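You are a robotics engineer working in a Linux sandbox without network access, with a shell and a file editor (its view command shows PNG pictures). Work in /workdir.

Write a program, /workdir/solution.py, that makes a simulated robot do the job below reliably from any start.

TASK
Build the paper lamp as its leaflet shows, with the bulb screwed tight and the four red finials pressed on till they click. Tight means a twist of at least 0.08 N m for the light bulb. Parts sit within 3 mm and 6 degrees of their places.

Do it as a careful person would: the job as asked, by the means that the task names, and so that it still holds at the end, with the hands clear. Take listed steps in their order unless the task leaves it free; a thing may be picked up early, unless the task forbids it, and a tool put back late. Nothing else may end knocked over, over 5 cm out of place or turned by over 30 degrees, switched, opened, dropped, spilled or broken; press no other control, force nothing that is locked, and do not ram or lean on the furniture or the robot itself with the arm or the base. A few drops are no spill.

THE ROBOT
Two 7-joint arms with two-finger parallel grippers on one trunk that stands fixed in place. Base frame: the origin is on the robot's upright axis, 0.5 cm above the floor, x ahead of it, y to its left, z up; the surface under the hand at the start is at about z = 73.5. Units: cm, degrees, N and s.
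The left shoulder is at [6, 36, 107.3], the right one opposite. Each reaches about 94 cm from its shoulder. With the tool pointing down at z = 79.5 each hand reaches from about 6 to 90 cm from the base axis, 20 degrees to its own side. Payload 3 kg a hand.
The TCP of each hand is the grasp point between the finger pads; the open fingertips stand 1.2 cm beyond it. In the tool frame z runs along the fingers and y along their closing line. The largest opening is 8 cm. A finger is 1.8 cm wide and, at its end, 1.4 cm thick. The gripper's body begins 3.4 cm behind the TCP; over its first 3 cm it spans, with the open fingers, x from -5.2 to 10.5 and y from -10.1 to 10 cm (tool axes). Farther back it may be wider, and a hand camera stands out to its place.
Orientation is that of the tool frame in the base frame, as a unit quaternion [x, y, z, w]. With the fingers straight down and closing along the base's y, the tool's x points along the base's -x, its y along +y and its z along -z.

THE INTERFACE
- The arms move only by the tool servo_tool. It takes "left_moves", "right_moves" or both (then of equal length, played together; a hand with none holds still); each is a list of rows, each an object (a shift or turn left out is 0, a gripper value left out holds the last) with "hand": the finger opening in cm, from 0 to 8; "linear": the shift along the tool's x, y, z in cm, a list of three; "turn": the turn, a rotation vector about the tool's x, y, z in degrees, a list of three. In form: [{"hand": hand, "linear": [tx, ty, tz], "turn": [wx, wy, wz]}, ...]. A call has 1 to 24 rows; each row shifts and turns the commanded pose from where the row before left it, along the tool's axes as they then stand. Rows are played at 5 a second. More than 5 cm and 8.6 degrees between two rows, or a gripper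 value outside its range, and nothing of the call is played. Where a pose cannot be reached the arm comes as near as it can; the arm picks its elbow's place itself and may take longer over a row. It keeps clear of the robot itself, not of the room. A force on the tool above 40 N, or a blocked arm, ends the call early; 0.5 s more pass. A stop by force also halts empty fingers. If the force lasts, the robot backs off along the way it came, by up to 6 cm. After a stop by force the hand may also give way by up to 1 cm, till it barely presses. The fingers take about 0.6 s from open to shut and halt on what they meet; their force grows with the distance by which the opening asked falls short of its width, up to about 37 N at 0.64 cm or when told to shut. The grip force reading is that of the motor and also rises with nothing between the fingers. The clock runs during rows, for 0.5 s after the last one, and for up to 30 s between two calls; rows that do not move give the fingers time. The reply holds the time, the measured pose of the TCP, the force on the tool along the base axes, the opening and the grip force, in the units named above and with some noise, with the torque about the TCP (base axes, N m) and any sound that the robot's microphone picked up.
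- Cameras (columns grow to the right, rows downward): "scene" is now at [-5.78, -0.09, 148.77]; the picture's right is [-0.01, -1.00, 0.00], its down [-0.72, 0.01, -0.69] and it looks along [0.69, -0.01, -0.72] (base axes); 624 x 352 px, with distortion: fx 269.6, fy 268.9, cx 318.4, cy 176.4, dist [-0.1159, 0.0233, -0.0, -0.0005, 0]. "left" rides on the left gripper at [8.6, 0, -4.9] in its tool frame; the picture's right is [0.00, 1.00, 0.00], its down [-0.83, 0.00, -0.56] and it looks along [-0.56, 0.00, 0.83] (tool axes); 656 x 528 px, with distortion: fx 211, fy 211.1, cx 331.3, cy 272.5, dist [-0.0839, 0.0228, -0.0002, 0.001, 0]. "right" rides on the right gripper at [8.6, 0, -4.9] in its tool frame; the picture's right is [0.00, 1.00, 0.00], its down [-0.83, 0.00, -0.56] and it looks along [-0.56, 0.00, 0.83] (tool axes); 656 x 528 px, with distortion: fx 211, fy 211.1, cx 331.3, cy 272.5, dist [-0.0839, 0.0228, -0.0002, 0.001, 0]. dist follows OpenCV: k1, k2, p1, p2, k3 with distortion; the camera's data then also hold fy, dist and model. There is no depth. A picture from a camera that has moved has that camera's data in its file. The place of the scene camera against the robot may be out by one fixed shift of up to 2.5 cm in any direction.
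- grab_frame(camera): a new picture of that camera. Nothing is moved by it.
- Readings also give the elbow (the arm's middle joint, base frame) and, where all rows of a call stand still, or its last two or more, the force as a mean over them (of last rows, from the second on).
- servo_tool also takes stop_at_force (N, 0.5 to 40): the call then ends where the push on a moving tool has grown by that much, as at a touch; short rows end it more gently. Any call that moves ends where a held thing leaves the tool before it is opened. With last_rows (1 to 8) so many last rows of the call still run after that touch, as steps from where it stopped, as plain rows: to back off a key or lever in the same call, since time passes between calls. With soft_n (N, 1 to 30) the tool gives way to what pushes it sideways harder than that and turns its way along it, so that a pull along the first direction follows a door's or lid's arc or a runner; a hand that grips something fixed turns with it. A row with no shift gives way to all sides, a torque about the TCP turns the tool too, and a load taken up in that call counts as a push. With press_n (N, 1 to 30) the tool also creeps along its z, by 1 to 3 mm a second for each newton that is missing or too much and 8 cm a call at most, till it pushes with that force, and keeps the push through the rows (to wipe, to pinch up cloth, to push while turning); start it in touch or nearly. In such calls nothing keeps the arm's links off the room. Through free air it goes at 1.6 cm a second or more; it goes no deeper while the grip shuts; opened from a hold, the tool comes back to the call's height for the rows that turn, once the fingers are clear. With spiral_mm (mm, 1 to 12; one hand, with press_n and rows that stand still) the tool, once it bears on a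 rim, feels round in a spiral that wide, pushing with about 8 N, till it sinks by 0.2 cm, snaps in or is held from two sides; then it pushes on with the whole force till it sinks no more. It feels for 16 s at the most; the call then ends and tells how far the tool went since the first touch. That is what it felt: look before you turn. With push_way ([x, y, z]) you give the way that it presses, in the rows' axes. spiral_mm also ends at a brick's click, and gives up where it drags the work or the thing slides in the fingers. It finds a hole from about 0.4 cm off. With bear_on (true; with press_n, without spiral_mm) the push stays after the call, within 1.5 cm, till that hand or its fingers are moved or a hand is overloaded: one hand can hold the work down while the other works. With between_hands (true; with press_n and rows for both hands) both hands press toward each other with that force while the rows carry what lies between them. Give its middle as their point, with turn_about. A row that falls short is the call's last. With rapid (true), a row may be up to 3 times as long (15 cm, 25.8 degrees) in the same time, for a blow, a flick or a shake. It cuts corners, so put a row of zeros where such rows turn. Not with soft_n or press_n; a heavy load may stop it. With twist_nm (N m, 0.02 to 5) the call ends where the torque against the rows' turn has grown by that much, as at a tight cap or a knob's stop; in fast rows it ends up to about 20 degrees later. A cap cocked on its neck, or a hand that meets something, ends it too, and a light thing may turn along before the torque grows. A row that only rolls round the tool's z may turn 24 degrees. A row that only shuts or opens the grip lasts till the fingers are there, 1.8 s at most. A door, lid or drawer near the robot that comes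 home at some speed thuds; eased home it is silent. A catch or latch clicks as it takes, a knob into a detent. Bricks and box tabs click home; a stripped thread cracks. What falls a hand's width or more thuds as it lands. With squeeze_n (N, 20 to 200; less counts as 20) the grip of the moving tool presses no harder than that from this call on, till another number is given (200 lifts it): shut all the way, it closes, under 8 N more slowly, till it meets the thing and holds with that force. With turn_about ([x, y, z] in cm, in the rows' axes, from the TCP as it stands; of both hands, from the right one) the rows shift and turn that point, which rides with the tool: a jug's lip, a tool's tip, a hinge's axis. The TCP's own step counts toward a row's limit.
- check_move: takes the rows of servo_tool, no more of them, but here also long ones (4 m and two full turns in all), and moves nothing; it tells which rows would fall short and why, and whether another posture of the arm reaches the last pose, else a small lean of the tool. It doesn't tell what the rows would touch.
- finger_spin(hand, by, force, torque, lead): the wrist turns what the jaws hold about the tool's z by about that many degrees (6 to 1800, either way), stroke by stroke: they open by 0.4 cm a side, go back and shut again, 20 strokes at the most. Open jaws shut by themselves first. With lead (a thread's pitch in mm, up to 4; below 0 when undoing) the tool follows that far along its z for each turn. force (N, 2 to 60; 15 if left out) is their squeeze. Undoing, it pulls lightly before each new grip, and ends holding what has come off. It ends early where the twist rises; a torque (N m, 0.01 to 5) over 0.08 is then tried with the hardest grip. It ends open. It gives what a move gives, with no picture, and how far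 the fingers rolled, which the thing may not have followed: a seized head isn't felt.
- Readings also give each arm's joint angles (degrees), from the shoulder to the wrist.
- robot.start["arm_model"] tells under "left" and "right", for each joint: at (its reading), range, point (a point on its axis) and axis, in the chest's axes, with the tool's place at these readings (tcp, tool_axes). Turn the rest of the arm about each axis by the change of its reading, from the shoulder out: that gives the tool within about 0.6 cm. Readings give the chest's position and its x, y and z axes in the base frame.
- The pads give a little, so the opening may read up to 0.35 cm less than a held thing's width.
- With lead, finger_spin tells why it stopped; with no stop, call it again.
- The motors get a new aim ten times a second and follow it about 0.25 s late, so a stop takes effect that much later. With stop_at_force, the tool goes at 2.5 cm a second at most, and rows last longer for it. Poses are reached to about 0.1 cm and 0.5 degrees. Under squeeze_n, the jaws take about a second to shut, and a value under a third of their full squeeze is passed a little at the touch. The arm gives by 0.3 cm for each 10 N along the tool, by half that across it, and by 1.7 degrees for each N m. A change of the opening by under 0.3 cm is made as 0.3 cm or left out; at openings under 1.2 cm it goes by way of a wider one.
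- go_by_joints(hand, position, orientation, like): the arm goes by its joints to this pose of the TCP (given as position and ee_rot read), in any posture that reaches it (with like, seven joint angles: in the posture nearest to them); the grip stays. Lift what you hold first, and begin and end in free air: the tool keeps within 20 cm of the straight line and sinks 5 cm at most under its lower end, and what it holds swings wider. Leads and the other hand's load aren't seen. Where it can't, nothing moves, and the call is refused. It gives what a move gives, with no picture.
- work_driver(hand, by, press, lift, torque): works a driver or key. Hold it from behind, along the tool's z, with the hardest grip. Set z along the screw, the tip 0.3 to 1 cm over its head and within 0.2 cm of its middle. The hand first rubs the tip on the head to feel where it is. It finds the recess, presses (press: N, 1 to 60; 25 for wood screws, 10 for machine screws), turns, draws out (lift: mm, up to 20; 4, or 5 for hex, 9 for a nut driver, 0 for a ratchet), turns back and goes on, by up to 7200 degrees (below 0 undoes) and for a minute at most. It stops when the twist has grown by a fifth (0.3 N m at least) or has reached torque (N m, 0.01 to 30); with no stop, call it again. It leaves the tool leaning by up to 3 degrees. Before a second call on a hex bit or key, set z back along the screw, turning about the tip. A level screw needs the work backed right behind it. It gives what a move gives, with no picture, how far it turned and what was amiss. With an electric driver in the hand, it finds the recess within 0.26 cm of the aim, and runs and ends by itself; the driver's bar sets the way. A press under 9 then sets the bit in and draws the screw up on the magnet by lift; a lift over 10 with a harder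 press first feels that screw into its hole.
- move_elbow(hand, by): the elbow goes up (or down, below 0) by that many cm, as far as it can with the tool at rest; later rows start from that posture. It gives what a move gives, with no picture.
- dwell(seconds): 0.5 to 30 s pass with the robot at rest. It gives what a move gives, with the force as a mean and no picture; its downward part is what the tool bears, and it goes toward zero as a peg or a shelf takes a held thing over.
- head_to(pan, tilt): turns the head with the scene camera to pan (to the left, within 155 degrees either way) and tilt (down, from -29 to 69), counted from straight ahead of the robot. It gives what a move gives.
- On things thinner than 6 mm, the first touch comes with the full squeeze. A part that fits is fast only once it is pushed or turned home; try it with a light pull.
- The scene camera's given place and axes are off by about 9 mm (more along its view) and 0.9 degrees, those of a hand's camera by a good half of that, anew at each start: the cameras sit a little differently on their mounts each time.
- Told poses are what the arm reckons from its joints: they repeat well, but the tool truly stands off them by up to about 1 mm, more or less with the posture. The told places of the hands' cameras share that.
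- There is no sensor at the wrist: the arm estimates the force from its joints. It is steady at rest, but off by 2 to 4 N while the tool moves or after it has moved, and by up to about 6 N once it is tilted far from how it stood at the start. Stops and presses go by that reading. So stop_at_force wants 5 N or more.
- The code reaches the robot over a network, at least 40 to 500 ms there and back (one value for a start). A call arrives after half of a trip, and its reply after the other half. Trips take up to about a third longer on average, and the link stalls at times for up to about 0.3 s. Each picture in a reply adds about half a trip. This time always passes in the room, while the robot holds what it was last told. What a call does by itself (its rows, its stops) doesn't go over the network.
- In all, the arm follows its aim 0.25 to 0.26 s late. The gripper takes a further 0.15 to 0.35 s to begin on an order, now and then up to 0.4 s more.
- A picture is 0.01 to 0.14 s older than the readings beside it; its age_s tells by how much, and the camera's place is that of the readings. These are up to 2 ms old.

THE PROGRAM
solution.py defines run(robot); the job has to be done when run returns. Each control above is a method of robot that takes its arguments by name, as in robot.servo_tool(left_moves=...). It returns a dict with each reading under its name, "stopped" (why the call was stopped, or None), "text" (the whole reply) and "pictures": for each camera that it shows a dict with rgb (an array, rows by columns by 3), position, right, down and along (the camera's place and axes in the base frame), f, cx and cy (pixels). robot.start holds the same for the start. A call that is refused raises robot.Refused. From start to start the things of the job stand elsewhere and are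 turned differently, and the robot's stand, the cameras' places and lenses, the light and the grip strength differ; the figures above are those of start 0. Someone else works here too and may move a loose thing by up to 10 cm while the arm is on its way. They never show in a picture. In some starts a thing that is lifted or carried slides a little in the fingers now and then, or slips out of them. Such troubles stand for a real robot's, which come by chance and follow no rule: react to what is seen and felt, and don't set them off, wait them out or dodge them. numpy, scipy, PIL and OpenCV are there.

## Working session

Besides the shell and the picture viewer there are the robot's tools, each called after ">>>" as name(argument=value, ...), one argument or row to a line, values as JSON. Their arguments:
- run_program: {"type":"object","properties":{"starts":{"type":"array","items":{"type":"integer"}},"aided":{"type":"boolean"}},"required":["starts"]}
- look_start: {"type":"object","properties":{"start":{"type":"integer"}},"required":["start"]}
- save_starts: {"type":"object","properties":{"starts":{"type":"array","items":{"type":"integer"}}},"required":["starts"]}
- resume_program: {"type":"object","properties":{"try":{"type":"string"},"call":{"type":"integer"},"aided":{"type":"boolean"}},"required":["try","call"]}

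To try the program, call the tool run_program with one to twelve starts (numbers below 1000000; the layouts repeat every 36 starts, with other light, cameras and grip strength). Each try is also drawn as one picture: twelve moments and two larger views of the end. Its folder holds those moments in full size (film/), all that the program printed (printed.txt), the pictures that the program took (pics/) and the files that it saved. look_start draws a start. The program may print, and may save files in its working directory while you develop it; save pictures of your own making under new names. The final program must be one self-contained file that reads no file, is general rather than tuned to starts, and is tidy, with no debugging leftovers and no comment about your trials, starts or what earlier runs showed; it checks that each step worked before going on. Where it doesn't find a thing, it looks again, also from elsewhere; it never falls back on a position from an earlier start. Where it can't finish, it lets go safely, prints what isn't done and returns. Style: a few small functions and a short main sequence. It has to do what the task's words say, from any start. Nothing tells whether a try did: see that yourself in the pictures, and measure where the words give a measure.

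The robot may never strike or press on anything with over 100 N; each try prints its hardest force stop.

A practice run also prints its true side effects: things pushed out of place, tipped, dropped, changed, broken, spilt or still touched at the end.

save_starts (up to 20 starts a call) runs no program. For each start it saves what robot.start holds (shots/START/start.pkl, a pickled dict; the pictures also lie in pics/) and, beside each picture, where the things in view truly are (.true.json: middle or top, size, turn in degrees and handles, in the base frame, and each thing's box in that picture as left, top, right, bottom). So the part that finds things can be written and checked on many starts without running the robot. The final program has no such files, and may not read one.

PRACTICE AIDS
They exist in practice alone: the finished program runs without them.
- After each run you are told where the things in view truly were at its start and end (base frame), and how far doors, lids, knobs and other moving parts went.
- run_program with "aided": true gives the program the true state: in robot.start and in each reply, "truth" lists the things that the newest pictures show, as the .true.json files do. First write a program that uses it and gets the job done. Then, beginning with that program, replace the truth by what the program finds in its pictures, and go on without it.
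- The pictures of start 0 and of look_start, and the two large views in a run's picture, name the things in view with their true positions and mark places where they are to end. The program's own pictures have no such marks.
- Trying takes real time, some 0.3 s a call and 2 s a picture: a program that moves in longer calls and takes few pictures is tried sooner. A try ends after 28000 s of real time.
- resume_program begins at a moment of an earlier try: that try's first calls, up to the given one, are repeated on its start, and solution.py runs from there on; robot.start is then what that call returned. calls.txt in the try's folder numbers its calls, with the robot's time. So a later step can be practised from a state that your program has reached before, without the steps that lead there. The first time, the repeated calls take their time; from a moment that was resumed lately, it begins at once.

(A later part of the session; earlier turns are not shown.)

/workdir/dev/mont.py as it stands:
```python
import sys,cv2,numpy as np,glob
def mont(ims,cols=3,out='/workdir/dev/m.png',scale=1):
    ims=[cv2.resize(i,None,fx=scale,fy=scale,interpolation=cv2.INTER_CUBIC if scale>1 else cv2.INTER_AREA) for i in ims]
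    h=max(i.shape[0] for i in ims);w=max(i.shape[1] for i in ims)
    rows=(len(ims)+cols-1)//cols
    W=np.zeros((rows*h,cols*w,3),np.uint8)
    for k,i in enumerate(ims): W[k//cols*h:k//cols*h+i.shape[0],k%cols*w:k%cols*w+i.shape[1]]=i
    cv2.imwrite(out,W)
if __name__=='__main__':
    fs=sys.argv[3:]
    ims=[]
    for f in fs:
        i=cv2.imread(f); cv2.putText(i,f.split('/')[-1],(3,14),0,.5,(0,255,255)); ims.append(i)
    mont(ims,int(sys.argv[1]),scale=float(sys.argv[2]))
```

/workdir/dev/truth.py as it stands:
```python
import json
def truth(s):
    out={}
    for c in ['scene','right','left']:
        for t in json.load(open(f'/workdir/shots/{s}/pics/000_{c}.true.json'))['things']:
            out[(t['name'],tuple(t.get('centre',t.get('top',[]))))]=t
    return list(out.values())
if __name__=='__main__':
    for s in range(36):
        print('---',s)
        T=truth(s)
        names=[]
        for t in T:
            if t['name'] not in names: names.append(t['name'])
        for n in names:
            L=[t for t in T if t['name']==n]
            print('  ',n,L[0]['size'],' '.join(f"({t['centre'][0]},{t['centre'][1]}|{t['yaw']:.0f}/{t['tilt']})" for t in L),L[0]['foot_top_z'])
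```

```bash
cd /workdir; wc src/*; cat src/a_model.py
```

```text
  191  1057  7908 src/a_model.py
  102   508  4624 src/b_arm.py
  174  1072  8457 src/c_plan.py
  189  1257  9932 src/d_see.py
  656  3894 30921 total
"""Builds the paper lamp on its plinth: bulb, four posts, four panels, top frame, four finials.

Every thing has a known shape and a pose that is fitted to the hand cameras' pictures. The same
shapes tell which grasps and ways are clear. Poses are 4 x 4 matrices; units are cm and degrees.
"""
from collections import namedtuple
from itertools import product

import cv2
import numpy as np
from numpy.linalg import inv, norm
from scipy.optimize import linear_sum_assignment
from scipy.spatial.transform import Rotation

RANDOM = np.random.default_rng(0)


class Trouble(Exception):
    """A step did not work."""


# ---------------------------------------------------------------- poses

def pose(x=0, y=0, z=0, yaw=0, pitch=0, roll=0):
    T = np.eye(4)
    T[:3, :3] = Rotation.from_euler("ZYX", [yaw, pitch, roll], degrees=True).as_matrix()
    T[:3, 3] = x, y, z
    return T


def apply(T, points):
    return np.asarray(points) @ T[..., :3, :3].swapaxes(-1, -2) + T[..., None, :3, 3]


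def raised(T, height):
    T = T.copy()
    T[..., 2, 3] += height
    return T


def unit(v):
    return v / (norm(v, axis=-1, keepdims=True) + 1e-12)


def dot(a, b):
    return (a * b).sum(-1)


DOWN = pose(pitch=180)
QUARTERS = [pose(yaw=a) for a in (0, 90, 180, 270)]


# ---------------------------------------------------------------- shapes

class Shape:
    """Boxes that block and hide; sharp edges (point, direction); round skin (point, normal)."""

    def __init__(self):
        self.boxes, self.edges, self.skin = [], np.zeros((0, 6)), np.zeros((0, 6))

    def solid(self, half_x, half_y, low, high, x=0, y=0):
        self.boxes.append(np.array([[x - half_x, y - half_y, low], [x + half_x, y + half_y, high]]))
        return self

    def line(self, a, b):
        way = np.subtract(b, a)
        steps = np.linspace(0, 1, 2 * int(norm(way) / 0.2) + 3)[1::2, None]
        self.edges = np.r_[self.edges, np.c_[a + steps * way, 0 * steps + unit(way)]]

    def outline(self, corners, *levels):
        for a, b in zip(corners, np.roll(corners, 1, 0)):
            for z in levels:
                self.line([*a, z], [*b, z])
            if len(levels) > 1:
                self.line([*a, levels[0]], [*a, levels[1]])
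        return self

    def box(self, half_x, half_y, low, high, x=0, y=0):
        self.outline(rectangle(half_x, half_y, x, y), low, high)
        return self.solid(half_x, half_y, low, high, x, y)

    def turned(self, heights, radii):
        z = np.arange(heights[0] + 0.03, heights[-1], 0.06)[:, None]
        r = np.interp(z, heights, radii)
        out = np.c_[circle(1, count=72), np.zeros(72)][:, None]
        normals = unit(out - np.gradient(r, 0.06, axis=0) * [0, 0, 1])
        self.skin = np.r_[self.skin, np.dstack([out * r + z * [0, 0, 1], normals]).reshape(-1, 6)]
        return self

    def cloud(self, gap):
        """Points all over the boxes, at most gap apart."""
        axes = [[np.linspace(a, b, int((b - a) / gap) + 2) for a, b in box.T] for box in self.boxes]
        return np.array([p for box, grid in zip(self.boxes, axes) for p in product(*grid)
                         if (p == box).any()])


def rectangle(half_x, half_y, x=0, y=0):
    return np.array([[1, 1], [-1, 1], [-1, -1], [1, -1]]) * [half_x, half_y] + [x, y]


def circle(radius, x=0, y=0, count=32):
    angles = np.arange(count) * 2 * np.pi / count
    return np.c_[x + radius * np.cos(angles), y + radius * np.sin(angles)]


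def fingers(opening):
    shape = Shape()
    for side in (1, -1):
        shape.solid(0.9, 0.7, -0.6, 1.2, y=side * (opening / 2 + 0.7))
        shape.solid(1.05, 1.3, -3.7, -1.2, y=side * (opening / 2 + 1.3))
    return shape


def kit_shapes():
    board = Shape().box(17, 38, TABLE, 0).box(2.4, 12.4, 0, 1.5, 11.5, 23.7)
    board.box(0.7, 10.95, 0, 1.6, 2.5, -24.9).box(0.7, 10.95, 0, 1.6, 9.5, -24.9)
    board.solid(1.8, 1.8, 0, 1.6, -5, 13.5).outline(circle(1.8, -5, 13.5), 1.6)
    plinth = Shape().box(9, 9, 0, 1).box(8.4, 8.4, 1, 3.2).solid(1.6, 1.6, 3.2, 5.2)
    plinth.outline(circle(0.87), 5.2)
    frame = Shape().outline(rectangle(7.8, 7.8), 0, 1.4).outline(rectangle(4.6, 4.6), 0, 1.4)
    for x, y in rectangle(PITCH, PITCH):
        plinth.outline(rectangle(0.735, 0.735, x, y), 3.2)
        frame.outline(circle(0.52, x, y), 1.4)
    for side in (PITCH, -PITCH):
        frame.solid(1.6, 7.8, 0, 1.4, x=side).solid(7.8, 1.6, 0, 1.4, y=side)
    groove = [[1.2, -1.2], [1.2, -0.38], [0.7, -0.38], [0.7, 0.38], [1.2, 0.38]]
    post = Shape().box(0.7, 0.7, 0, 1.4).solid(1.2, 1.2, 1.4, 16.4).solid(0.4, 0.4, 16.4, 18.9)
    post.outline([[-1.2, -1.2], *groove, [1.2, 1.2], *np.flip(groove)], 1.4, 16.4)
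    post.turned([16.4, 18.6, 18.9], [0.45, 0.45, 0.27])
    bulb = Shape().solid(0.8, 0.8, 0, 3.2).solid(1.5, 1.5, 3.2, 6.3)
    bulb.turned([0, 0.4, 1.85, 2.4, 3.2, 4, 4.4, 4.75, 5.15, 5.55, 6.15, 6.45, 6.6],
                [0.4, 0.8, 0.82, 0.98, 1.23, 1.65, 1.79, 1.83, 1.78, 1.62, 1.15, 0.68, 0])
    finial = Shape().solid(1, 1, 0, 2.4).outline(circle(1.1), 0)
    finial.turned([0, 1.4, 1.7, 2, 2.25, 2.42, 2.5], [1.1, 1.1, 1.04, 0.88, 0.64, 0.36, 0])
    leaflet = Shape().outline(rectangle(14.85, 21, x=14.85), 0)
    for x in np.arange(1.5, 30, 3):
        leaflet.solid(1.6, 21.5, -1, 0, x=x)
    return dict(board=board, plinth=plinth, frame=frame, post=post, bulb=bulb, finial=finial,
                panel=Shape().box(5.45, 0.3, 0, 14.9), leaflet=leaflet,
                wall=Shape().solid(70, 5, 0, 100, y=WALL + 5))


def grasps(points, yaws, leans):
    """Tool poses in a part's frame, set back so that leaning fingertips reach no lower."""
    return np.array([pose(*p, yaw, lean) @ DOWN for p, yaw, lean in product(points, yaws, leans)])


TABLE = -0.9    # the table's top, from the board's top
WALL = 59       # the wall on the left, from the board's middle
PITCH = 6.2     # from the lamp's middle to a post's, along either side
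SHAPES = kit_shapes()
HAND = (Shape().solid(2.3, 10.4, -7, -3.6).solid(3.2, 10.4, -11, -7).solid(1.1, 1.7, -8, -4.4, x=-4.1)
        .solid(4.5, 9, -20, -11.5))
HAND_POINTS = np.r_[HAND.cloud(2), Shape().solid(1.8, 2.2, -9, -4.1, x=9.3).cloud(2)]
LEANS = range(-60, 61, 10)
ROUND = range(0, 360, 15)

# A part's origin is the end that goes in first. Each seat lists its equivalent poses on the plinth;
# the part enters it over the last `depth` cm.
Kind = namedtuple("Kind", "width depth grasps seats")
KINDS = dict(
    bulb=Kind(3.6, 0.8, grasps([(0, 0, 4.75)], ROUND, range(-105, 106, 5)),
              [[pose(z=4.45, yaw=a) for a in ROUND]]),
    post=Kind(2.4, 1.4, grasps([(0, 0, 15.7)], (0, 90, 180, 270), LEANS),
              [[q @ pose(-PITCH, -PITCH, 1.8)] for q in QUARTERS]),
    panel=Kind(0.55, 15, grasps([(x, 0, 14.1) for x in (0, -1.5, 1.5, -3, 3)], (0, 180), LEANS),
               [[q @ pose(0, PITCH, 3.2, a) for a in (0, 180)] for q in QUARTERS]),
    frame=Kind(3.2, 2.5, np.concatenate([q @ grasps([(0, PITCH, 1.4), (0, PITCH, 1.7)], (0, 180), LEANS)
                                         for q in QUARTERS]),
               [[raised(q, 18.2) for q in QUARTERS]]),
    finial=Kind(2.2, 1.1, grasps([(0, 0, 1.45), (0, 0, 1.7)], ROUND, LEANS),
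                [[q @ pose(PITCH, PITCH, 19.6, a) for a in ROUND[::2]] for q in QUARTERS]))
RACKS = dict(post=[pose(11.5, 14.4 + 6.2 * i, 0.1) for i in range(4)],
             panel=[pose(6, -16.5 - 5.6 * i) for i in range(4)])


class Thing:
    """A shape, or a place for one, that rides on a base: the board, the plinth, a hand or none."""

    def __init__(self, name, local, base=None):
        self.name, self.shape, self.local, self.base = name, SHAPES[name], local, base
        self.seat = None

    @property
    def T(self):
        return self.base.T @ self.local if self.base else self.local

    def put(self, T, base=None):
        self.local, self.base = inv(base.T) @ T if base else T, base
```

```bash
cd /workdir; cat src/b_arm.py src/c_plan.py
```

```text
# ---------------------------------------------------------------- arms

class Arm:
    def __init__(self, robot, reading, name, side):
        self.robot, self.reading, self.name, self.side = robot, reading, name, side
        self.shoulder = np.array([6, 36 * side, 107.3])
        self.load, self.opening = None, self.width
        self.told_mount = inv(self.T) @ camera_pose(reading["pictures"][name])
        self.mount = self.told_mount

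    @property
    def T(self):
        T = pose(*self.reading[self.name + "_position"])
        T[:3, :3] = Rotation.from_quat(self.reading[self.name + "_ee_rot"]).as_matrix()
        return T

    @property
    def width(self):
        return self.reading[self.name + "_grip_width"]

    def wrist(self, position, axis):
        """Where the wrist is for a tool, and the way to it from the tool's axis."""
        hub = position - 20.7 * axis
        back = self.shoulder - hub
        inward = unit(back - dot(back, axis)[..., None] * axis)
        return hub + 8.8 * inward, inward

    def posture(self, T):
        """Position, pointing axis and last joint's angle: what changes evenly in a move."""
        inward = self.wrist(T[..., :3, 3], T[..., :3, 2])[1]
        roll = self.side * np.degrees(np.arctan2(dot(inward, T[..., :3, 1]), dot(inward, T[..., :3, 0])))
        return np.concatenate([T[..., :3, 3], T[..., :3, 2], ((roll + 225) % 360 - 225)[..., None]], -1)

    def tool(self, posture):
        position, axis = posture[..., :3], unit(posture[..., 3:6])
        inward, roll = self.wrist(position, axis)[1], np.radians(self.side * posture[..., 6:])
        x = np.cos(roll) * inward - np.sin(roll) * np.cross(axis, inward)
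        T = np.tile(np.eye(4), (*x.shape[:-1], 1, 1))
        T[..., :3, :] = np.stack([x, np.cross(axis, x), axis, position], -1)
        return T

    def strain(self, T):
        """Grows to 1 where the arm is stretched or its last joint is at an end."""
        stretch = norm(self.wrist(T[..., :3, 3], T[..., :3, 2])[0] - self.shoulder, axis=-1)
        return np.maximum((stretch - 61.5) / 10, (abs(self.posture(T)[..., 6] + 45) - 98) / 60)

    def forearm(self, T):
        """Points on the underside of the wrist and the forearm."""
        wrist, inward = self.wrist(T[..., :3, 3], T[..., :3, 2])
        ways = np.stack([unit(self.shoulder - wrist), np.cross(T[..., :3, 2], inward)], -2)
        grid = np.array(list(product(range(-4, 30, 3), range(-9, 10, 3))))
        return wrist[..., None, :] + grid @ ways - [0, 0, 5]

    def tips(self):
        """Points on the fingers and on what they hold, in the tool's frame."""
        points = fingers(self.opening).cloud(1)
        return np.r_[points, apply(self.load.local, self.load.shape.cloud(1.5))] if self.load else points

    def call(self, control, **arguments):
        reply = getattr(self.robot, control)(**arguments)
        self.reading.update(reply)
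        return reply

    def play(self, rows, **options):
        for i in range(0, len(rows), 24):
            reply = self.call("servo_tool", **{self.name + "_moves": rows[i:i + 24]}, **options)
            if reply["stopped"]:
                break
        return reply

    def move(self, *poses, step=4.9, **options):
        """Goes straight from pose to pose, in rows of at most step cm."""
        rows = []
        for a, b in zip((self.T, *poses), poses):
            change = inv(a) @ b
            shift, turn = change[:3, 3], Rotation.from_matrix(change[:3, :3]).as_rotvec(degrees=True)
            count = int(max(norm(shift) / step, norm(turn) / 8.5)) + 1
            for i in range(count):
                turned = Rotation.from_rotvec(turn * i / count, degrees=True)
                rows.append(dict(linear=(turned.inv().apply(shift) / count).tolist(),
                                 turn=(turn / count).tolist()))
        return self.play(rows + [{}], **options)

    def grip(self, opening, squeeze=200):
        self.play([dict(hand=opening)], squeeze_n=squeeze)
        self.opening = self.width

    def look(self):
        """A new view. Its camera pose also tells the tool's pose, more finely than the readings."""
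        picture = self.robot.grab_frame(camera=self.name)["pictures"][self.name]
        T = camera_pose(picture) @ inv(self.told_mount)
        self.reading[self.name + "_position"] = T[:3, 3]
        self.reading[self.name + "_ee_rot"] = Rotation.from_matrix(T[:3, :3]).as_quat()
        return View(self, picture)


def camera_pose(picture):
    T = np.eye(4)
    T[:3] = np.transpose([picture[key] for key in ("right", "down", "along", "position")])
    return T


# ---------------------------------------------------------------- planning

class Relief:
    """The heights of all things but one, to tell where a hand has room."""
    CELL, CORNER, SIZE = 0.2, np.array([0, -90]), np.array([650, 900])

    def __init__(self, world, without=None):
        self.heights = np.full(self.SIZE, world.board.T[2, 3] + TABLE, np.float32)
        self.widened = {}
        boxes = [apply(thing.T, list(product(*box.T)))
                 for thing in world.things if thing is not without for box in thing.shape.boxes]
        for corners in sorted(boxes, key=lambda c: c[:, 2].max()):
            hull = cv2.convexHull(np.stack(self.cells(corners)[::-1], 1))
            cv2.fillConvexPoly(self.heights, hull, corners[:, 2].max())

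    def cells(self, points):
        return tuple(np.clip((points[..., i] - self.CORNER[i]) / self.CELL + 0.5, 0, self.SIZE[i] - 1)
                     .astype(np.int32) for i in (0, 1))

    def depth(self, points, margin):
        """How far a set of points has to rise to clear everything within margin of it."""
        size = 2 * round(margin / self.CELL) + 1
        if size not in self.widened:
            disc = cv2.getStructuringElement(cv2.MORPH_ELLIPSE, (size, size))
            self.widened[size] = cv2.dilate(self.heights, disc)
        return (self.widened[size][self.cells(points)] - points[..., 2]).max(-1)

    def rise(self, arm, T, tips, margin):
        """The same for tool poses T: for the tips (fingers and load), the hand and the forearm."""
        return np.max([self.depth(apply(T, tips), margin),
                       self.depth(apply(T, HAND_POINTS), margin + 0.4),
                       self.depth(arm.forearm(T), CLEAR)], 0)

    def above(self, arm, T, tips, least=0):
        """The tool poses straight over T from which it is safe to travel."""
        return raised(T, np.maximum(self.rise(arm, T, tips, CLEAR) + HEADROOM + 0.05, least))


CLEAR, HEADROOM = 1.6, 0.8    # room kept beside and under a travelling hand
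PLAY = 1.6                    # how much wider than a part the fingers open


def route(world, arm, goal):
    """Tool poses from here to straight over the goal, round whatever is in the way."""
    relief, tips = Relief(world, arm.load), arm.tips()
    first, last = (arm.posture(relief.above(arm, T, tips)) for T in (arm.T, goal))
    tries = [np.array([first, last])]
    for size in np.linspace(2, 30, 400):
        vias = np.array([first, last])
        vias += RANDOM.uniform(0, 1, (2, 1)) ** 3 * (vias[::-1] - vias)
        vias[:, :3] += size * RANDOM.uniform([-1, -0.6, -0.2], [0.2, 0.6, 1], (2, 3))
        tries.append(np.array([first, *vias, last]))
    rows = lambda path: abs(np.diff(path, axis=0) / [4, 4, 4, 0.14, 0.14, 0.14, 8]).max(1)
    for path in sorted(tries, key=lambda path: rows(path).sum() + len(path)):
        legs = [arm.tool(np.linspace(a, b, 4 * int(n) + 5))
                for a, b, n in zip(path, path[1:], rows(path))]
        if all((arm.strain(leg[1:]) < 1).all() and (relief.rise(arm, leg, tips, CLEAR) < -HEADROOM).all()
               for leg in legs):
            return [legs[0][0]] + [T for leg in legs for T in leg[::4]]
    raise Trouble(f"the {arm.name} hand has no clear way")


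def travel(world, arm, goal):
    """Takes the hand to the clear place over the goal, with the other hand out of its way."""
    for other in world.arms:
        if other is not arm and other.side * other.T[1, 3] < 35:
            follow(other, route(world, other, pose(38, 37 * other.side, 108) @ DOWN))
    follow(arm, route(world, arm, goal))


def follow(arm, poses):
    if arm.move(*poses)["stopped"] or norm(arm.T[:3, 3] - poses[-1][:3, 3]) > 1.5:
        raise Trouble(f"the {arm.name} hand was stopped on its way")


def overlook(world, arm, T):
    """A view from the pose nearest to T that the arm reaches with ease."""
    posture = arm.posture(T @ DOWN)
    posture[6] = posture[6].clip(-190, 100)
    while arm.strain(arm.tool(posture)) > 0.8:
        posture[:2] += unit(arm.shoulder[:2] - posture[:2])
    travel(world, arm, arm.tool(posture))
    return arm.look()


def efforts(world, part, places):
    """How awkward it is to hold the part, by arm, place and grasp; infinite where it cannot be."""
    kind, relief = KINDS[part.name], Relief(world, part)
    tips, body = fingers(kind.width + PLAY).cloud(1), part.shape.cloud(1.5)
    inside = apply(inv(kind.grasps), part.shape.cloud(0.6))
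    fits = ~np.any([((inside > low) & (inside < high)).all(2).any(1) for low, high in HAND.boxes], 0)
    costs = np.full((2, len(places), len(kind.grasps)), np.inf)
    for (a, arm), (p, place) in product(enumerate(world.arms), enumerate(places)):
        T = place.T @ kind.grasps
        some = np.flatnonzero(fits & (T[:, 2, 2] < -0.45) & (arm.strain(T) < 1))
        T = T[some]
        lift = relief.depth(apply(place.T, body), CLEAR) + HEADROOM
        strain = arm.strain(relief.above(arm, T, tips, lift))
        cost = 6 * (1 + T[:, 2, 2]) + 4 * abs(T[:, 2, 1]) + 2 * strain.clip(0) ** 4
        cost += 1.5 * (relief.rise(arm, T, tips, 0.8) > -0.1)
        costs[a, p, some] = np.where((relief.rise(arm, T, tips, 0.2) < -0.1) & (strain < 0.96), cost, np.inf)
    return costs + 0.1 * norm(kind.grasps[:, :3, 3], axis=1)


def vacant(world, place):
    return all(norm(thing.T[:3, 3] - place.T[:3, 3]) > 2
               for thing in world.things if thing.name == place.name)


def rests(world, part):
    """Places where the part can be put down, to be taken up in another way or by the other hand."""
    if part.name in RACKS:
        holders = [(T, world.board) for T in RACKS[part.name]]
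        holders += [(seat[0], world.plinth) for seat in KINDS[part.name].seats]
        turns = QUARTERS if part.name == "post" else QUARTERS[::2]
        places = [Thing(part.name, T @ turn, base) for (T, base), turn in product(holders, turns)]
        return [place for place in places if vacant(world, place)]
    relief, places = Relief(world, part), []
    for x, y, yaw in RANDOM.uniform([-11, -32, 0], [10, 32, 360], (300, 3)):
        place = Thing(part.name, pose(x, y, 0, yaw) @ LYING[part.name], world.board)
        underside = apply(place.T, part.shape.cloud(2))
        underside[:, 2] = world.board.T[2, 3] + 0.1
        if relief.depth(underside, 3) < 0:
            places.append(place)
    return places[:40]


LYING = dict(bulb=pose(z=1.83, pitch=76.5) @ pose(z=-4.75), frame=pose(), finial=pose())
Step = namedtuple("Step", "cost arm part grasp place")


def first_steps(world, part, goals, stops):
    """For each group of goals, the first step of the easiest way there, direct or by the stops."""
    places = [part] + stops + [place for group in goals for place in group]
    costs = efforts(world, part, places)
    hops = np.array([(costs[:, [i]] + costs).min((0, 2)) for i in range(1 + len(stops))]) + 8
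    steps = []
    for group in goals:
        togo = np.array([0 if place in group else np.inf for place in places])
        for _ in range(2):
            togo[1:len(hops)] = (hops[1:] + togo).min(1)
        p = np.argmin(hops[0] + togo)
        a, g = np.unravel_index(np.argmin(costs[:, 0] + costs[:, p]), costs[:, 0].shape)
        steps.append(Step(min(hops[0, p] + togo[p], NEVER), world.arms[a], part,
                          KINDS[part.name].grasps[g], places[p]))
    return steps


NEVER = 1000


def free_seats(world, name):
    taken = [thing.seat for thing in world.things if thing.name == name]
    groups = []
    for number, seat in enumerate(KINDS[name].seats):
        if number not in taken:
            groups.append([Thing(name, T, world.plinth) for T in seat])
            for place in groups[-1]:
                place.seat = number
    return groups


def next_step(world, parts):
    """Shares the free seats out among like parts, and begins with the farthest seat."""
    goals = free_seats(world, parts[0].name)
    for relay in (False, True):
        table = [first_steps(world, part, goals, rests(world, part) if relay else []) for part in parts]
        pairs = zip(*linear_sum_assignment([[step.cost for step in row] for row in table]))
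        steps = [table[i][j] for i, j in pairs if table[i][j].cost < NEVER]
        if len(steps) == len(parts) or relay and steps:
            return max(steps, key=lambda step: (step.place.seat is None, step.place.T[0, 3]))
    raise Trouble(f"no hand can bring a {parts[0].name} to its seat")
```

```bash
cd /workdir; cat src/d_see.py; cat dev/s1.py dev/off.py dev/t_collect.py
```

```text
# ---------------------------------------------------------------- seeing

class View:
    def __init__(self, arm, picture):
        self.arm, self.tool, self.picture = arm, arm.T, picture
        self.own_boxes = HAND.boxes + [box + [[-0.3], [0.3]] for box in fingers(arm.width).boxes]
        self.rgb = cv2.GaussianBlur(np.float32(picture["rgb"]), (0, 0), 0.7)
        slope = (cv2.Sobel(self.rgb, -1, 1, 0) + 1j * cv2.Sobel(self.rgb, -1, 0, 1)) / 8
        doubled = (slope ** 2).sum(2)
        doubled /= np.sqrt(abs(doubled) + 1e-6)
        self.edges = np.dstack([doubled.real, doubled.imag])

    @property
    def T(self):
        return self.tool @ self.arm.mount

    def pixels(self, points):
        x, y, z = np.moveaxis(apply(inv(self.T), points), -1, 0)
        x, y = (x / z.clip(0.1)).clip(-3, 3), (y / z.clip(0.1)).clip(-3, 3)
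        k1, k2, p1, p2, _ = self.picture["dist"]
        r = x * x + y * y
        bend = 1 + k1 * r + k2 * r * r + 2 * p1 * y + 2 * p2 * x
        return np.stack([self.picture["f"] * (x * bend + p2 * r) + self.picture["cx"],
                         self.picture["fy"] * (y * bend + p1 * r) + self.picture["cy"]], -1)

    def sees(self, points, things):
        """Which points are in the picture and hidden by none of the things, nor by the hand."""
        pixels = self.pixels(points)
        seen = ((pixels > 4) & (pixels < np.array(self.rgb.shape[1::-1]) - 5)).all(1)
        for T, boxes in [(self.tool, self.own_boxes)] + [(t.T, t.shape.boxes) for t in things]:
            eye = apply(inv(T), self.T[None, :3, 3]).T
            reach = 1 / (apply(inv(T), points[seen]).T.copy() - eye + 1e-9)
            clear = True
            for low, high in boxes:
                a, b = (low[:, None] + 0.03 - eye) * reach, (high[:, None] - 0.03 - eye) * reach
                enter, leave = np.minimum(a, b).max(0), np.maximum(a, b).min(0)
                clear = clear & ((enter > leave) | (leave < 0) | (leave > 1))
            seen[seen] = clear
        return seen

    def contours(self, group, things):
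        """Points of the group at which the picture should show an edge, and its normals there."""
        found = []
        for thing in group:
            skin = thing.shape.skin
            sight = unit(skin[:, :3] - apply(inv(thing.T), self.T[None, :3, 3]))
            rim = np.c_[skin[:, :3], np.cross(sight, skin[:, 3:])][abs(dot(sight, skin[:, 3:])) < 0.05]
            lines = np.r_[thing.shape.edges, rim]
            found.append(np.c_[apply(thing.T, lines[:, :3]), lines[:, 3:] @ thing.T[:3, :3].T])
        lines = np.concatenate(found)
        lines = lines[self.sees(lines[:, :3], things)]
        lines = lines[np.unique(self.pixels(lines[:, :3]) // 3 @ [1, 1000], return_index=True)[1]]
        along = unit(self.pixels(lines[:, :3] + 0.01 * lines[:, 3:]) - self.pixels(lines[:, :3]))
        return lines[:, :3], along[:, ::-1] * [1, -1]

    def profiles(self, points, normals):
        """How strong an edge runs across each normal, at each of the OFFSETS from its point."""
        places = np.float32(self.pixels(points)[:, None] + OFFSETS[:, None] * normals[:, None])
        edges = cv2.remap(self.edges, places, None, cv2.INTER_CUBIC) if len(points) else places
        return dot(edges, np.c_[normals ** 2 @ [1, -1], 2 * normals.prod(1)][:, None]).clip(0)

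    def hues(self, points):
        """Red and blue against green, as logarithms, at a grid of points."""
        colour = np.log(cv2.remap(self.rgb, np.float32(self.pixels(points)), None, cv2.INTER_LINEAR) + 3)
        return colour[..., 0] - colour[..., 1], colour[..., 2] - colour[..., 1]


OFFSETS = np.arange(-24, 24.1, 0.5)    # pixels


def peaks(profiles):
    """The edges in the profiles: how sure each is (0 to 1), and its exact offset."""
    before, after = np.roll(profiles, 1, 1), np.roll(profiles, -1, 1)
    sure = profiles ** 2 / (profiles ** 2 + 25) * ((profiles >= before) & (profiles > after))
    sure[:, [0, -1]] = 0
    before, after = np.roll(profiles, 2, 1), np.roll(profiles, -2, 1)
    return sure, OFFSETS + (0.5 * (after - before) / (2 * profiles - before - after).clip(1e-3)).clip(-1, 1)


def coarse_change(slopes, sure):
    """Tries random changes, ever closer round the best, for the one that meets the most edges."""
    some = RANDOM.permutation(len(slopes))[:600]
    slopes, sure, best = slopes[some], sure[some], np.zeros((1, slopes.shape[1]))
    for scale in (1.2, 0.5, 0.25, 0.12, 0.06):
        tries = np.r_[best, RANDOM.choice(best, 1500) + RANDOM.normal(0, scale, (1500, slopes.shape[1]))]
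        width = 1.5 + 0.4 * scale * np.median(norm(slopes, axis=1))
        near = np.max([np.roll(sure, k, 1) * np.exp(-(k / width) ** 2) for k in range(-12, 13)], 0)
        index = (2 * (tries @ slopes.T - OFFSETS[0]) + 0.5).clip(0, len(OFFSETS) - 1).astype(int)
        score = near[np.arange(len(near)), index].mean(1) - 0.004 * dot(tries, tries)
        best = tries[np.argsort(-score)[:12]]
    return best[0]


def fine_change(slopes, sure, offsets, change, so_far):
    """Least squares on the nearest edges; also gives the share of points that lie on an edge."""
    rows = np.arange(len(slopes))
    for window in (2, 1.5, 1.2, 1, 1):
        misses = offsets - (slopes @ change)[:, None]
        weights = sure / (1 + (misses / window) ** 2) ** 2
        nearest = weights.argmax(1)
        weighted = slopes.T * weights[rows, nearest]
        change = np.linalg.solve(weighted @ slopes + np.eye(len(change)),
                                 weighted @ offsets[rows, nearest] - so_far)
    return change, weights[rows, nearest].mean()


def fit(world, thing, views, spread, mount_spread=(0,) * 6):
    """Moves a thing, with what rides on it, onto the edges in the views; tells how well they agree.

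    The spread says how far x, y, z, yaw, pitch and roll may be off. With a mount spread, the place
    of the views' camera on its hand is corrected as well.
    """
    group = [thing] + [t for t in world.things if t.base is thing]
    spreads, so_far, arm = np.r_[spread, mount_spread], np.zeros(12), views[0].arm
    pivot = thing.pivot()
    about = lambda frame, change: frame @ pose(*change) @ inv(frame)
    for turn in range(3):
        slopes, profiles = [], []
        for view in views:
            points, normals = view.contours(group, {thing, *world.things})
            nudges = np.array([about(view.T, -d[6:]) @ about(pivot, d[:6]) for d in np.diag(spreads) / 100])
            slopes.append(100 * dot(view.pixels(apply(nudges, points)) - view.pixels(points), normals).T)
            profiles.append(view.profiles(points, normals))
        slopes, (sure, offsets) = np.concatenate(slopes), peaks(np.concatenate(profiles))
        if len(slopes) < 8:
            return 0
        change = np.zeros(12) if turn else coarse_change(slopes, sure)
        change, agreement = fine_change(slopes, sure, offsets, change, so_far)
        so_far += change
        thing.put(about(pivot, change[:6] * spread) @ thing.T, thing.base)
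        arm.mount = arm.mount @ pose(*change[6:] * mount_spread)
    return agreement


def fit_best(world, thing, guesses, views, spread):
    """Fits from each guess and keeps the best."""
    results = []
    for T in guesses:
        thing.put(T, thing.base)
        results.append((fit(world, thing, views, spread), thing.T))
    agreement, T = max(results, key=lambda result: result[0], default=(0, thing.T))
    thing.put(T, thing.base)
    return agreement


COLOURS = dict(board=lambda red, blue: blue - red > 0.1,
               plinth=lambda red, blue: blue - red < 0.08,
               frame=lambda red, blue: blue - red < 0.08,
               bulb=lambda red, blue: (abs(red) < 0.13) & (blue > -0.22) & (blue - red < 0.13),
               finial=lambda red, blue: red > 0.62)


def sightings(world, thing, views, yaws):
    """Poses on the work surface at which the views show the thing's colour and outline, best first."""
    cell, lying = 0.4, LYING.get(thing.name, pose())
    boxes = [apply(lying, list(product(*box.T))) for box in thing.shape.boxes]
    grid = np.dstack(np.mgrid[-40:40:cell, -64:64:cell])
    points = apply(world.board.T, np.dstack([grid, np.full(grid.shape[:2], boxes[0][:, 2].mean())]))
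    limits = dict(board=(40, 64), plinth=(16, 37), frame=(16, 37)).get(thing.name, (28, 52))
    region = (abs(grid) < limits).all(2)
    votes, counts = np.zeros((2, *region.shape), np.float32)
    others = [t for t in world.things if t not in (thing, world.board) and t.base is not thing]
    for view in views:
        seen = region.copy()
        seen[region] = view.sees(points[region], others)
        votes += seen * (2.0 * COLOURS[thing.name](*view.hues(points)) - 1)
        counts += seen
    scores = np.array([cv2.filter2D(votes / (counts + 0.5), -1, footprint(boxes, yaw, cell),
                                    borderType=cv2.BORDER_CONSTANT) for yaw in yaws])
    best, found = scores.max(0), []
    while best.max() > 0.15 * scores.max() > 0 and len(found) < 4:
        at = np.unravel_index(best.argmax(), best.shape)
        z = 0 if thing.name == "board" or (abs(grid[at]) < (17.3, 38.3)).all() else TABLE
        found.append((best.max(), world.board.T @ pose(*grid[at], z, yaws[scores[:, *at].argmax()]) @ lying))
        best[norm(grid - grid[at], axis=2) < np.abs(boxes).max()] = 0
    return found


def footprint(boxes, yaw, cell):
    """A filter for the top view of the boxes: it adds up to 1 within them, and to -0.5 round them."""
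    corners = apply(pose(yaw=yaw), boxes)[..., 1::-1] / cell
    half = int(abs(corners).max()) + 6
    inside = np.zeros((2 * half + 1,) * 2, np.float32)
    for box in corners:
        cv2.fillConvexPoly(inside, cv2.convexHull(np.int32(box + half + 0.5)), 1)
    around = cv2.dilate(inside, np.ones((9, 9))) - cv2.dilate(inside, np.ones((3, 3)))
    return inside / inside.sum() - 0.5 * around / around.sum()


from off import *
for path in sys.argv[1:]:
    s=int(path.split('start')[1].strip('/'));arms,V=load(path+'/views.pkl');t0=time.time()
    w=types.SimpleNamespace();w.board=Thing('board',pose(60,0,75));w.things=[w.board]+[Thing(n,R,w.board) for n in RACKS for R in RACKS[n]]
    def rep(t,a,S=()):print(f'  {t.name} {a:.2f}',xyz(t.T)[:5],np.array([x[0] for x in S]),f'{time.time()-t0:.1f}s')
    print(s)
    S=sightings(w,w.board,V[:2],range(-30,31,2));rep(w.board,fit_best(w,w.board,[S[0][1]],V[:2],(1,1,.8,1.5,0,0)),S)
    w.plinth=Thing('plinth',pose());S=sightings(w,w.plinth,V[:2],range(0,90,5));rep(w.plinth,fit_best(w,w.plinth,[S[0][1]],V[:2],(1,1,.3,4,0,0)),S);w.things.append(w.plinth)
    for a in arms.values():
        vs=[v for v in V if v.arm is a]
        rep(w.plinth,fit(w,w.plinth,vs,(.5,.5,.5,1,0,0),(.3,.3,.3,.4,.4,.4)));print('     mount',xyz(inv(a.told_mount)@a.mount))
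    rep(w.board,fit(w,w.board,V,(.5,.5,.5,1,0,0)))
    lf=Thing('leaflet',pose());rep(lf,fit_best(w,lf,[w.board.T@pose(21,y,TABLE,0,-63) for y in(-10,-5,0,5,10)],V[:2],(2,2.5,0,6,0,0)));w.things.append(lf)
    for n,yaws,sp in [('frame',range(0,90,5),(1,1,.1,4,0,0)),('bulb',range(0,360,15),(.6,.6,.4,12,4,0))]+[('finial',[0],(.4,.4,.2,0,0,0))]*5:
        t=Thing(n,pose());S=sightings(w,t,V,yaws);rep(t,fit_best(w,t,[x[1] for x in S[:1]],V,sp),S);w.things.append(t)
    pickle.dump(([(t.name,t.T) for t in w.things],{h:a.mount for h,a in arms.items()}),open(f'w{s}.pkl','wb'))
    mont([draw(V[i],w.things,w.things,1.5) for i in(0,5,8,12)],2)
import sys,time,types,pickle,glob
sys.path.insert(0,'/workdir/dev')
from truth import truth
from mont import mont
exec(''.join(open(f).read() for f in sorted(glob.glob('/workdir/src/[a-z]_*.py'))))
np.set_printoptions(precision=2,suppress=True,linewidth=220)
def load(path):
    D=pickle.load(open(path,'rb'));arms={};V=[]
    for d in D:
        a=arms.setdefault(d['cam'],types.SimpleNamespace(name=d['cam'],mount=d['told'],told_mount=d['told']))
        a.T,a.width=d['T'],d['w'];V.append(View(a,d['pic']))
    return arms,V
def xyz(T): return np.r_[T[:3,3],Rotation.from_matrix(T[:3,:3]).as_euler('ZYX',degrees=True)]
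def draw(v,group,things,z=2,pad=25):
    P,n=v.contours(group,things);uv=v.pixels(P)
    if not len(uv): uv=np.array([[0,0],[655,527.]])
    lo=np.clip(uv.min(0)-pad,0,[600,480]).astype(int);hi=np.clip(uv.max(0)+pad,20,[656,528]).astype(int)
    if z>20: z=z/max(hi-lo)
    im=cv2.resize((255*(np.asarray(v.picture['rgb'])[lo[1]:hi[1],lo[0]:hi[0],::-1]/255)**.7).astype(np.uint8),None,fx=z,fy=z,interpolation=cv2.INTER_CUBIC)
    for p in ((uv-lo+.5)*z-.5): cv2.circle(im,(int(round(p[0])),int(round(p[1]))),1,(0,255,0),-1)
    return im
import pickle,types
class View:
    def __init__(s,arm,pic): s.d=dict(cam=arm.name,pic=pic,T=arm.T,told=arm.told_mount,w=arm.width)
def run(robot):
    rd=dict(robot.start);w=types.SimpleNamespace()
    w.arms=[Arm(robot,rd,'left',1),Arm(robot,rd,'right',-1)]
    V=[]
    for a in w.arms:
        a.move(raised(a.T,110-a.T[2,3]),pose(50,22*a.side,112)@DOWN);V.append(a.look())
    T=robot.grab_frame(camera='left')['truth'];N=lambda n:[t for t in T if n in t['name']][0]
    z=N('plinth')['foot_top_z'][0]
    ps=sorted([t for t in T if 'post' in t['name']],key=lambda t:t['centre'][1])
    w.board=Thing('board',pose(*ps[0]['centre'][:2],z,ps[0]['yaw']+90)@pose(-11.5,-14.4))
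    w.plinth=Thing('plinth',pose(*N('plinth')['centre'][:2],z,N('plinth')['yaw']))
    w.things=[w.board,w.plinth,Thing('leaflet',pose(),w.board)]+[Thing(n,R,w.board) for n in RACKS for R in RACKS[n]]
    x,y,z=w.plinth.T[:3,3]
    for a in w.arms:
        s=a.side
        for P in (pose(x-18,y+10*s,z+19,0,-25),pose(x,y+2*s,z+24,90*s),pose(x-2,y,z+22),w.board.T@pose(4,25*s,27),
                  pose(x,y+5*s,z+24,-90*s),pose(x,y,z+23,180),w.board.T@pose(12,25*s,26,180)):
            V.append(overlook(w,a,P))
    pickle.dump([v.d for v in V],open('views.pkl','wb'))
    print(rd['clock'])
```

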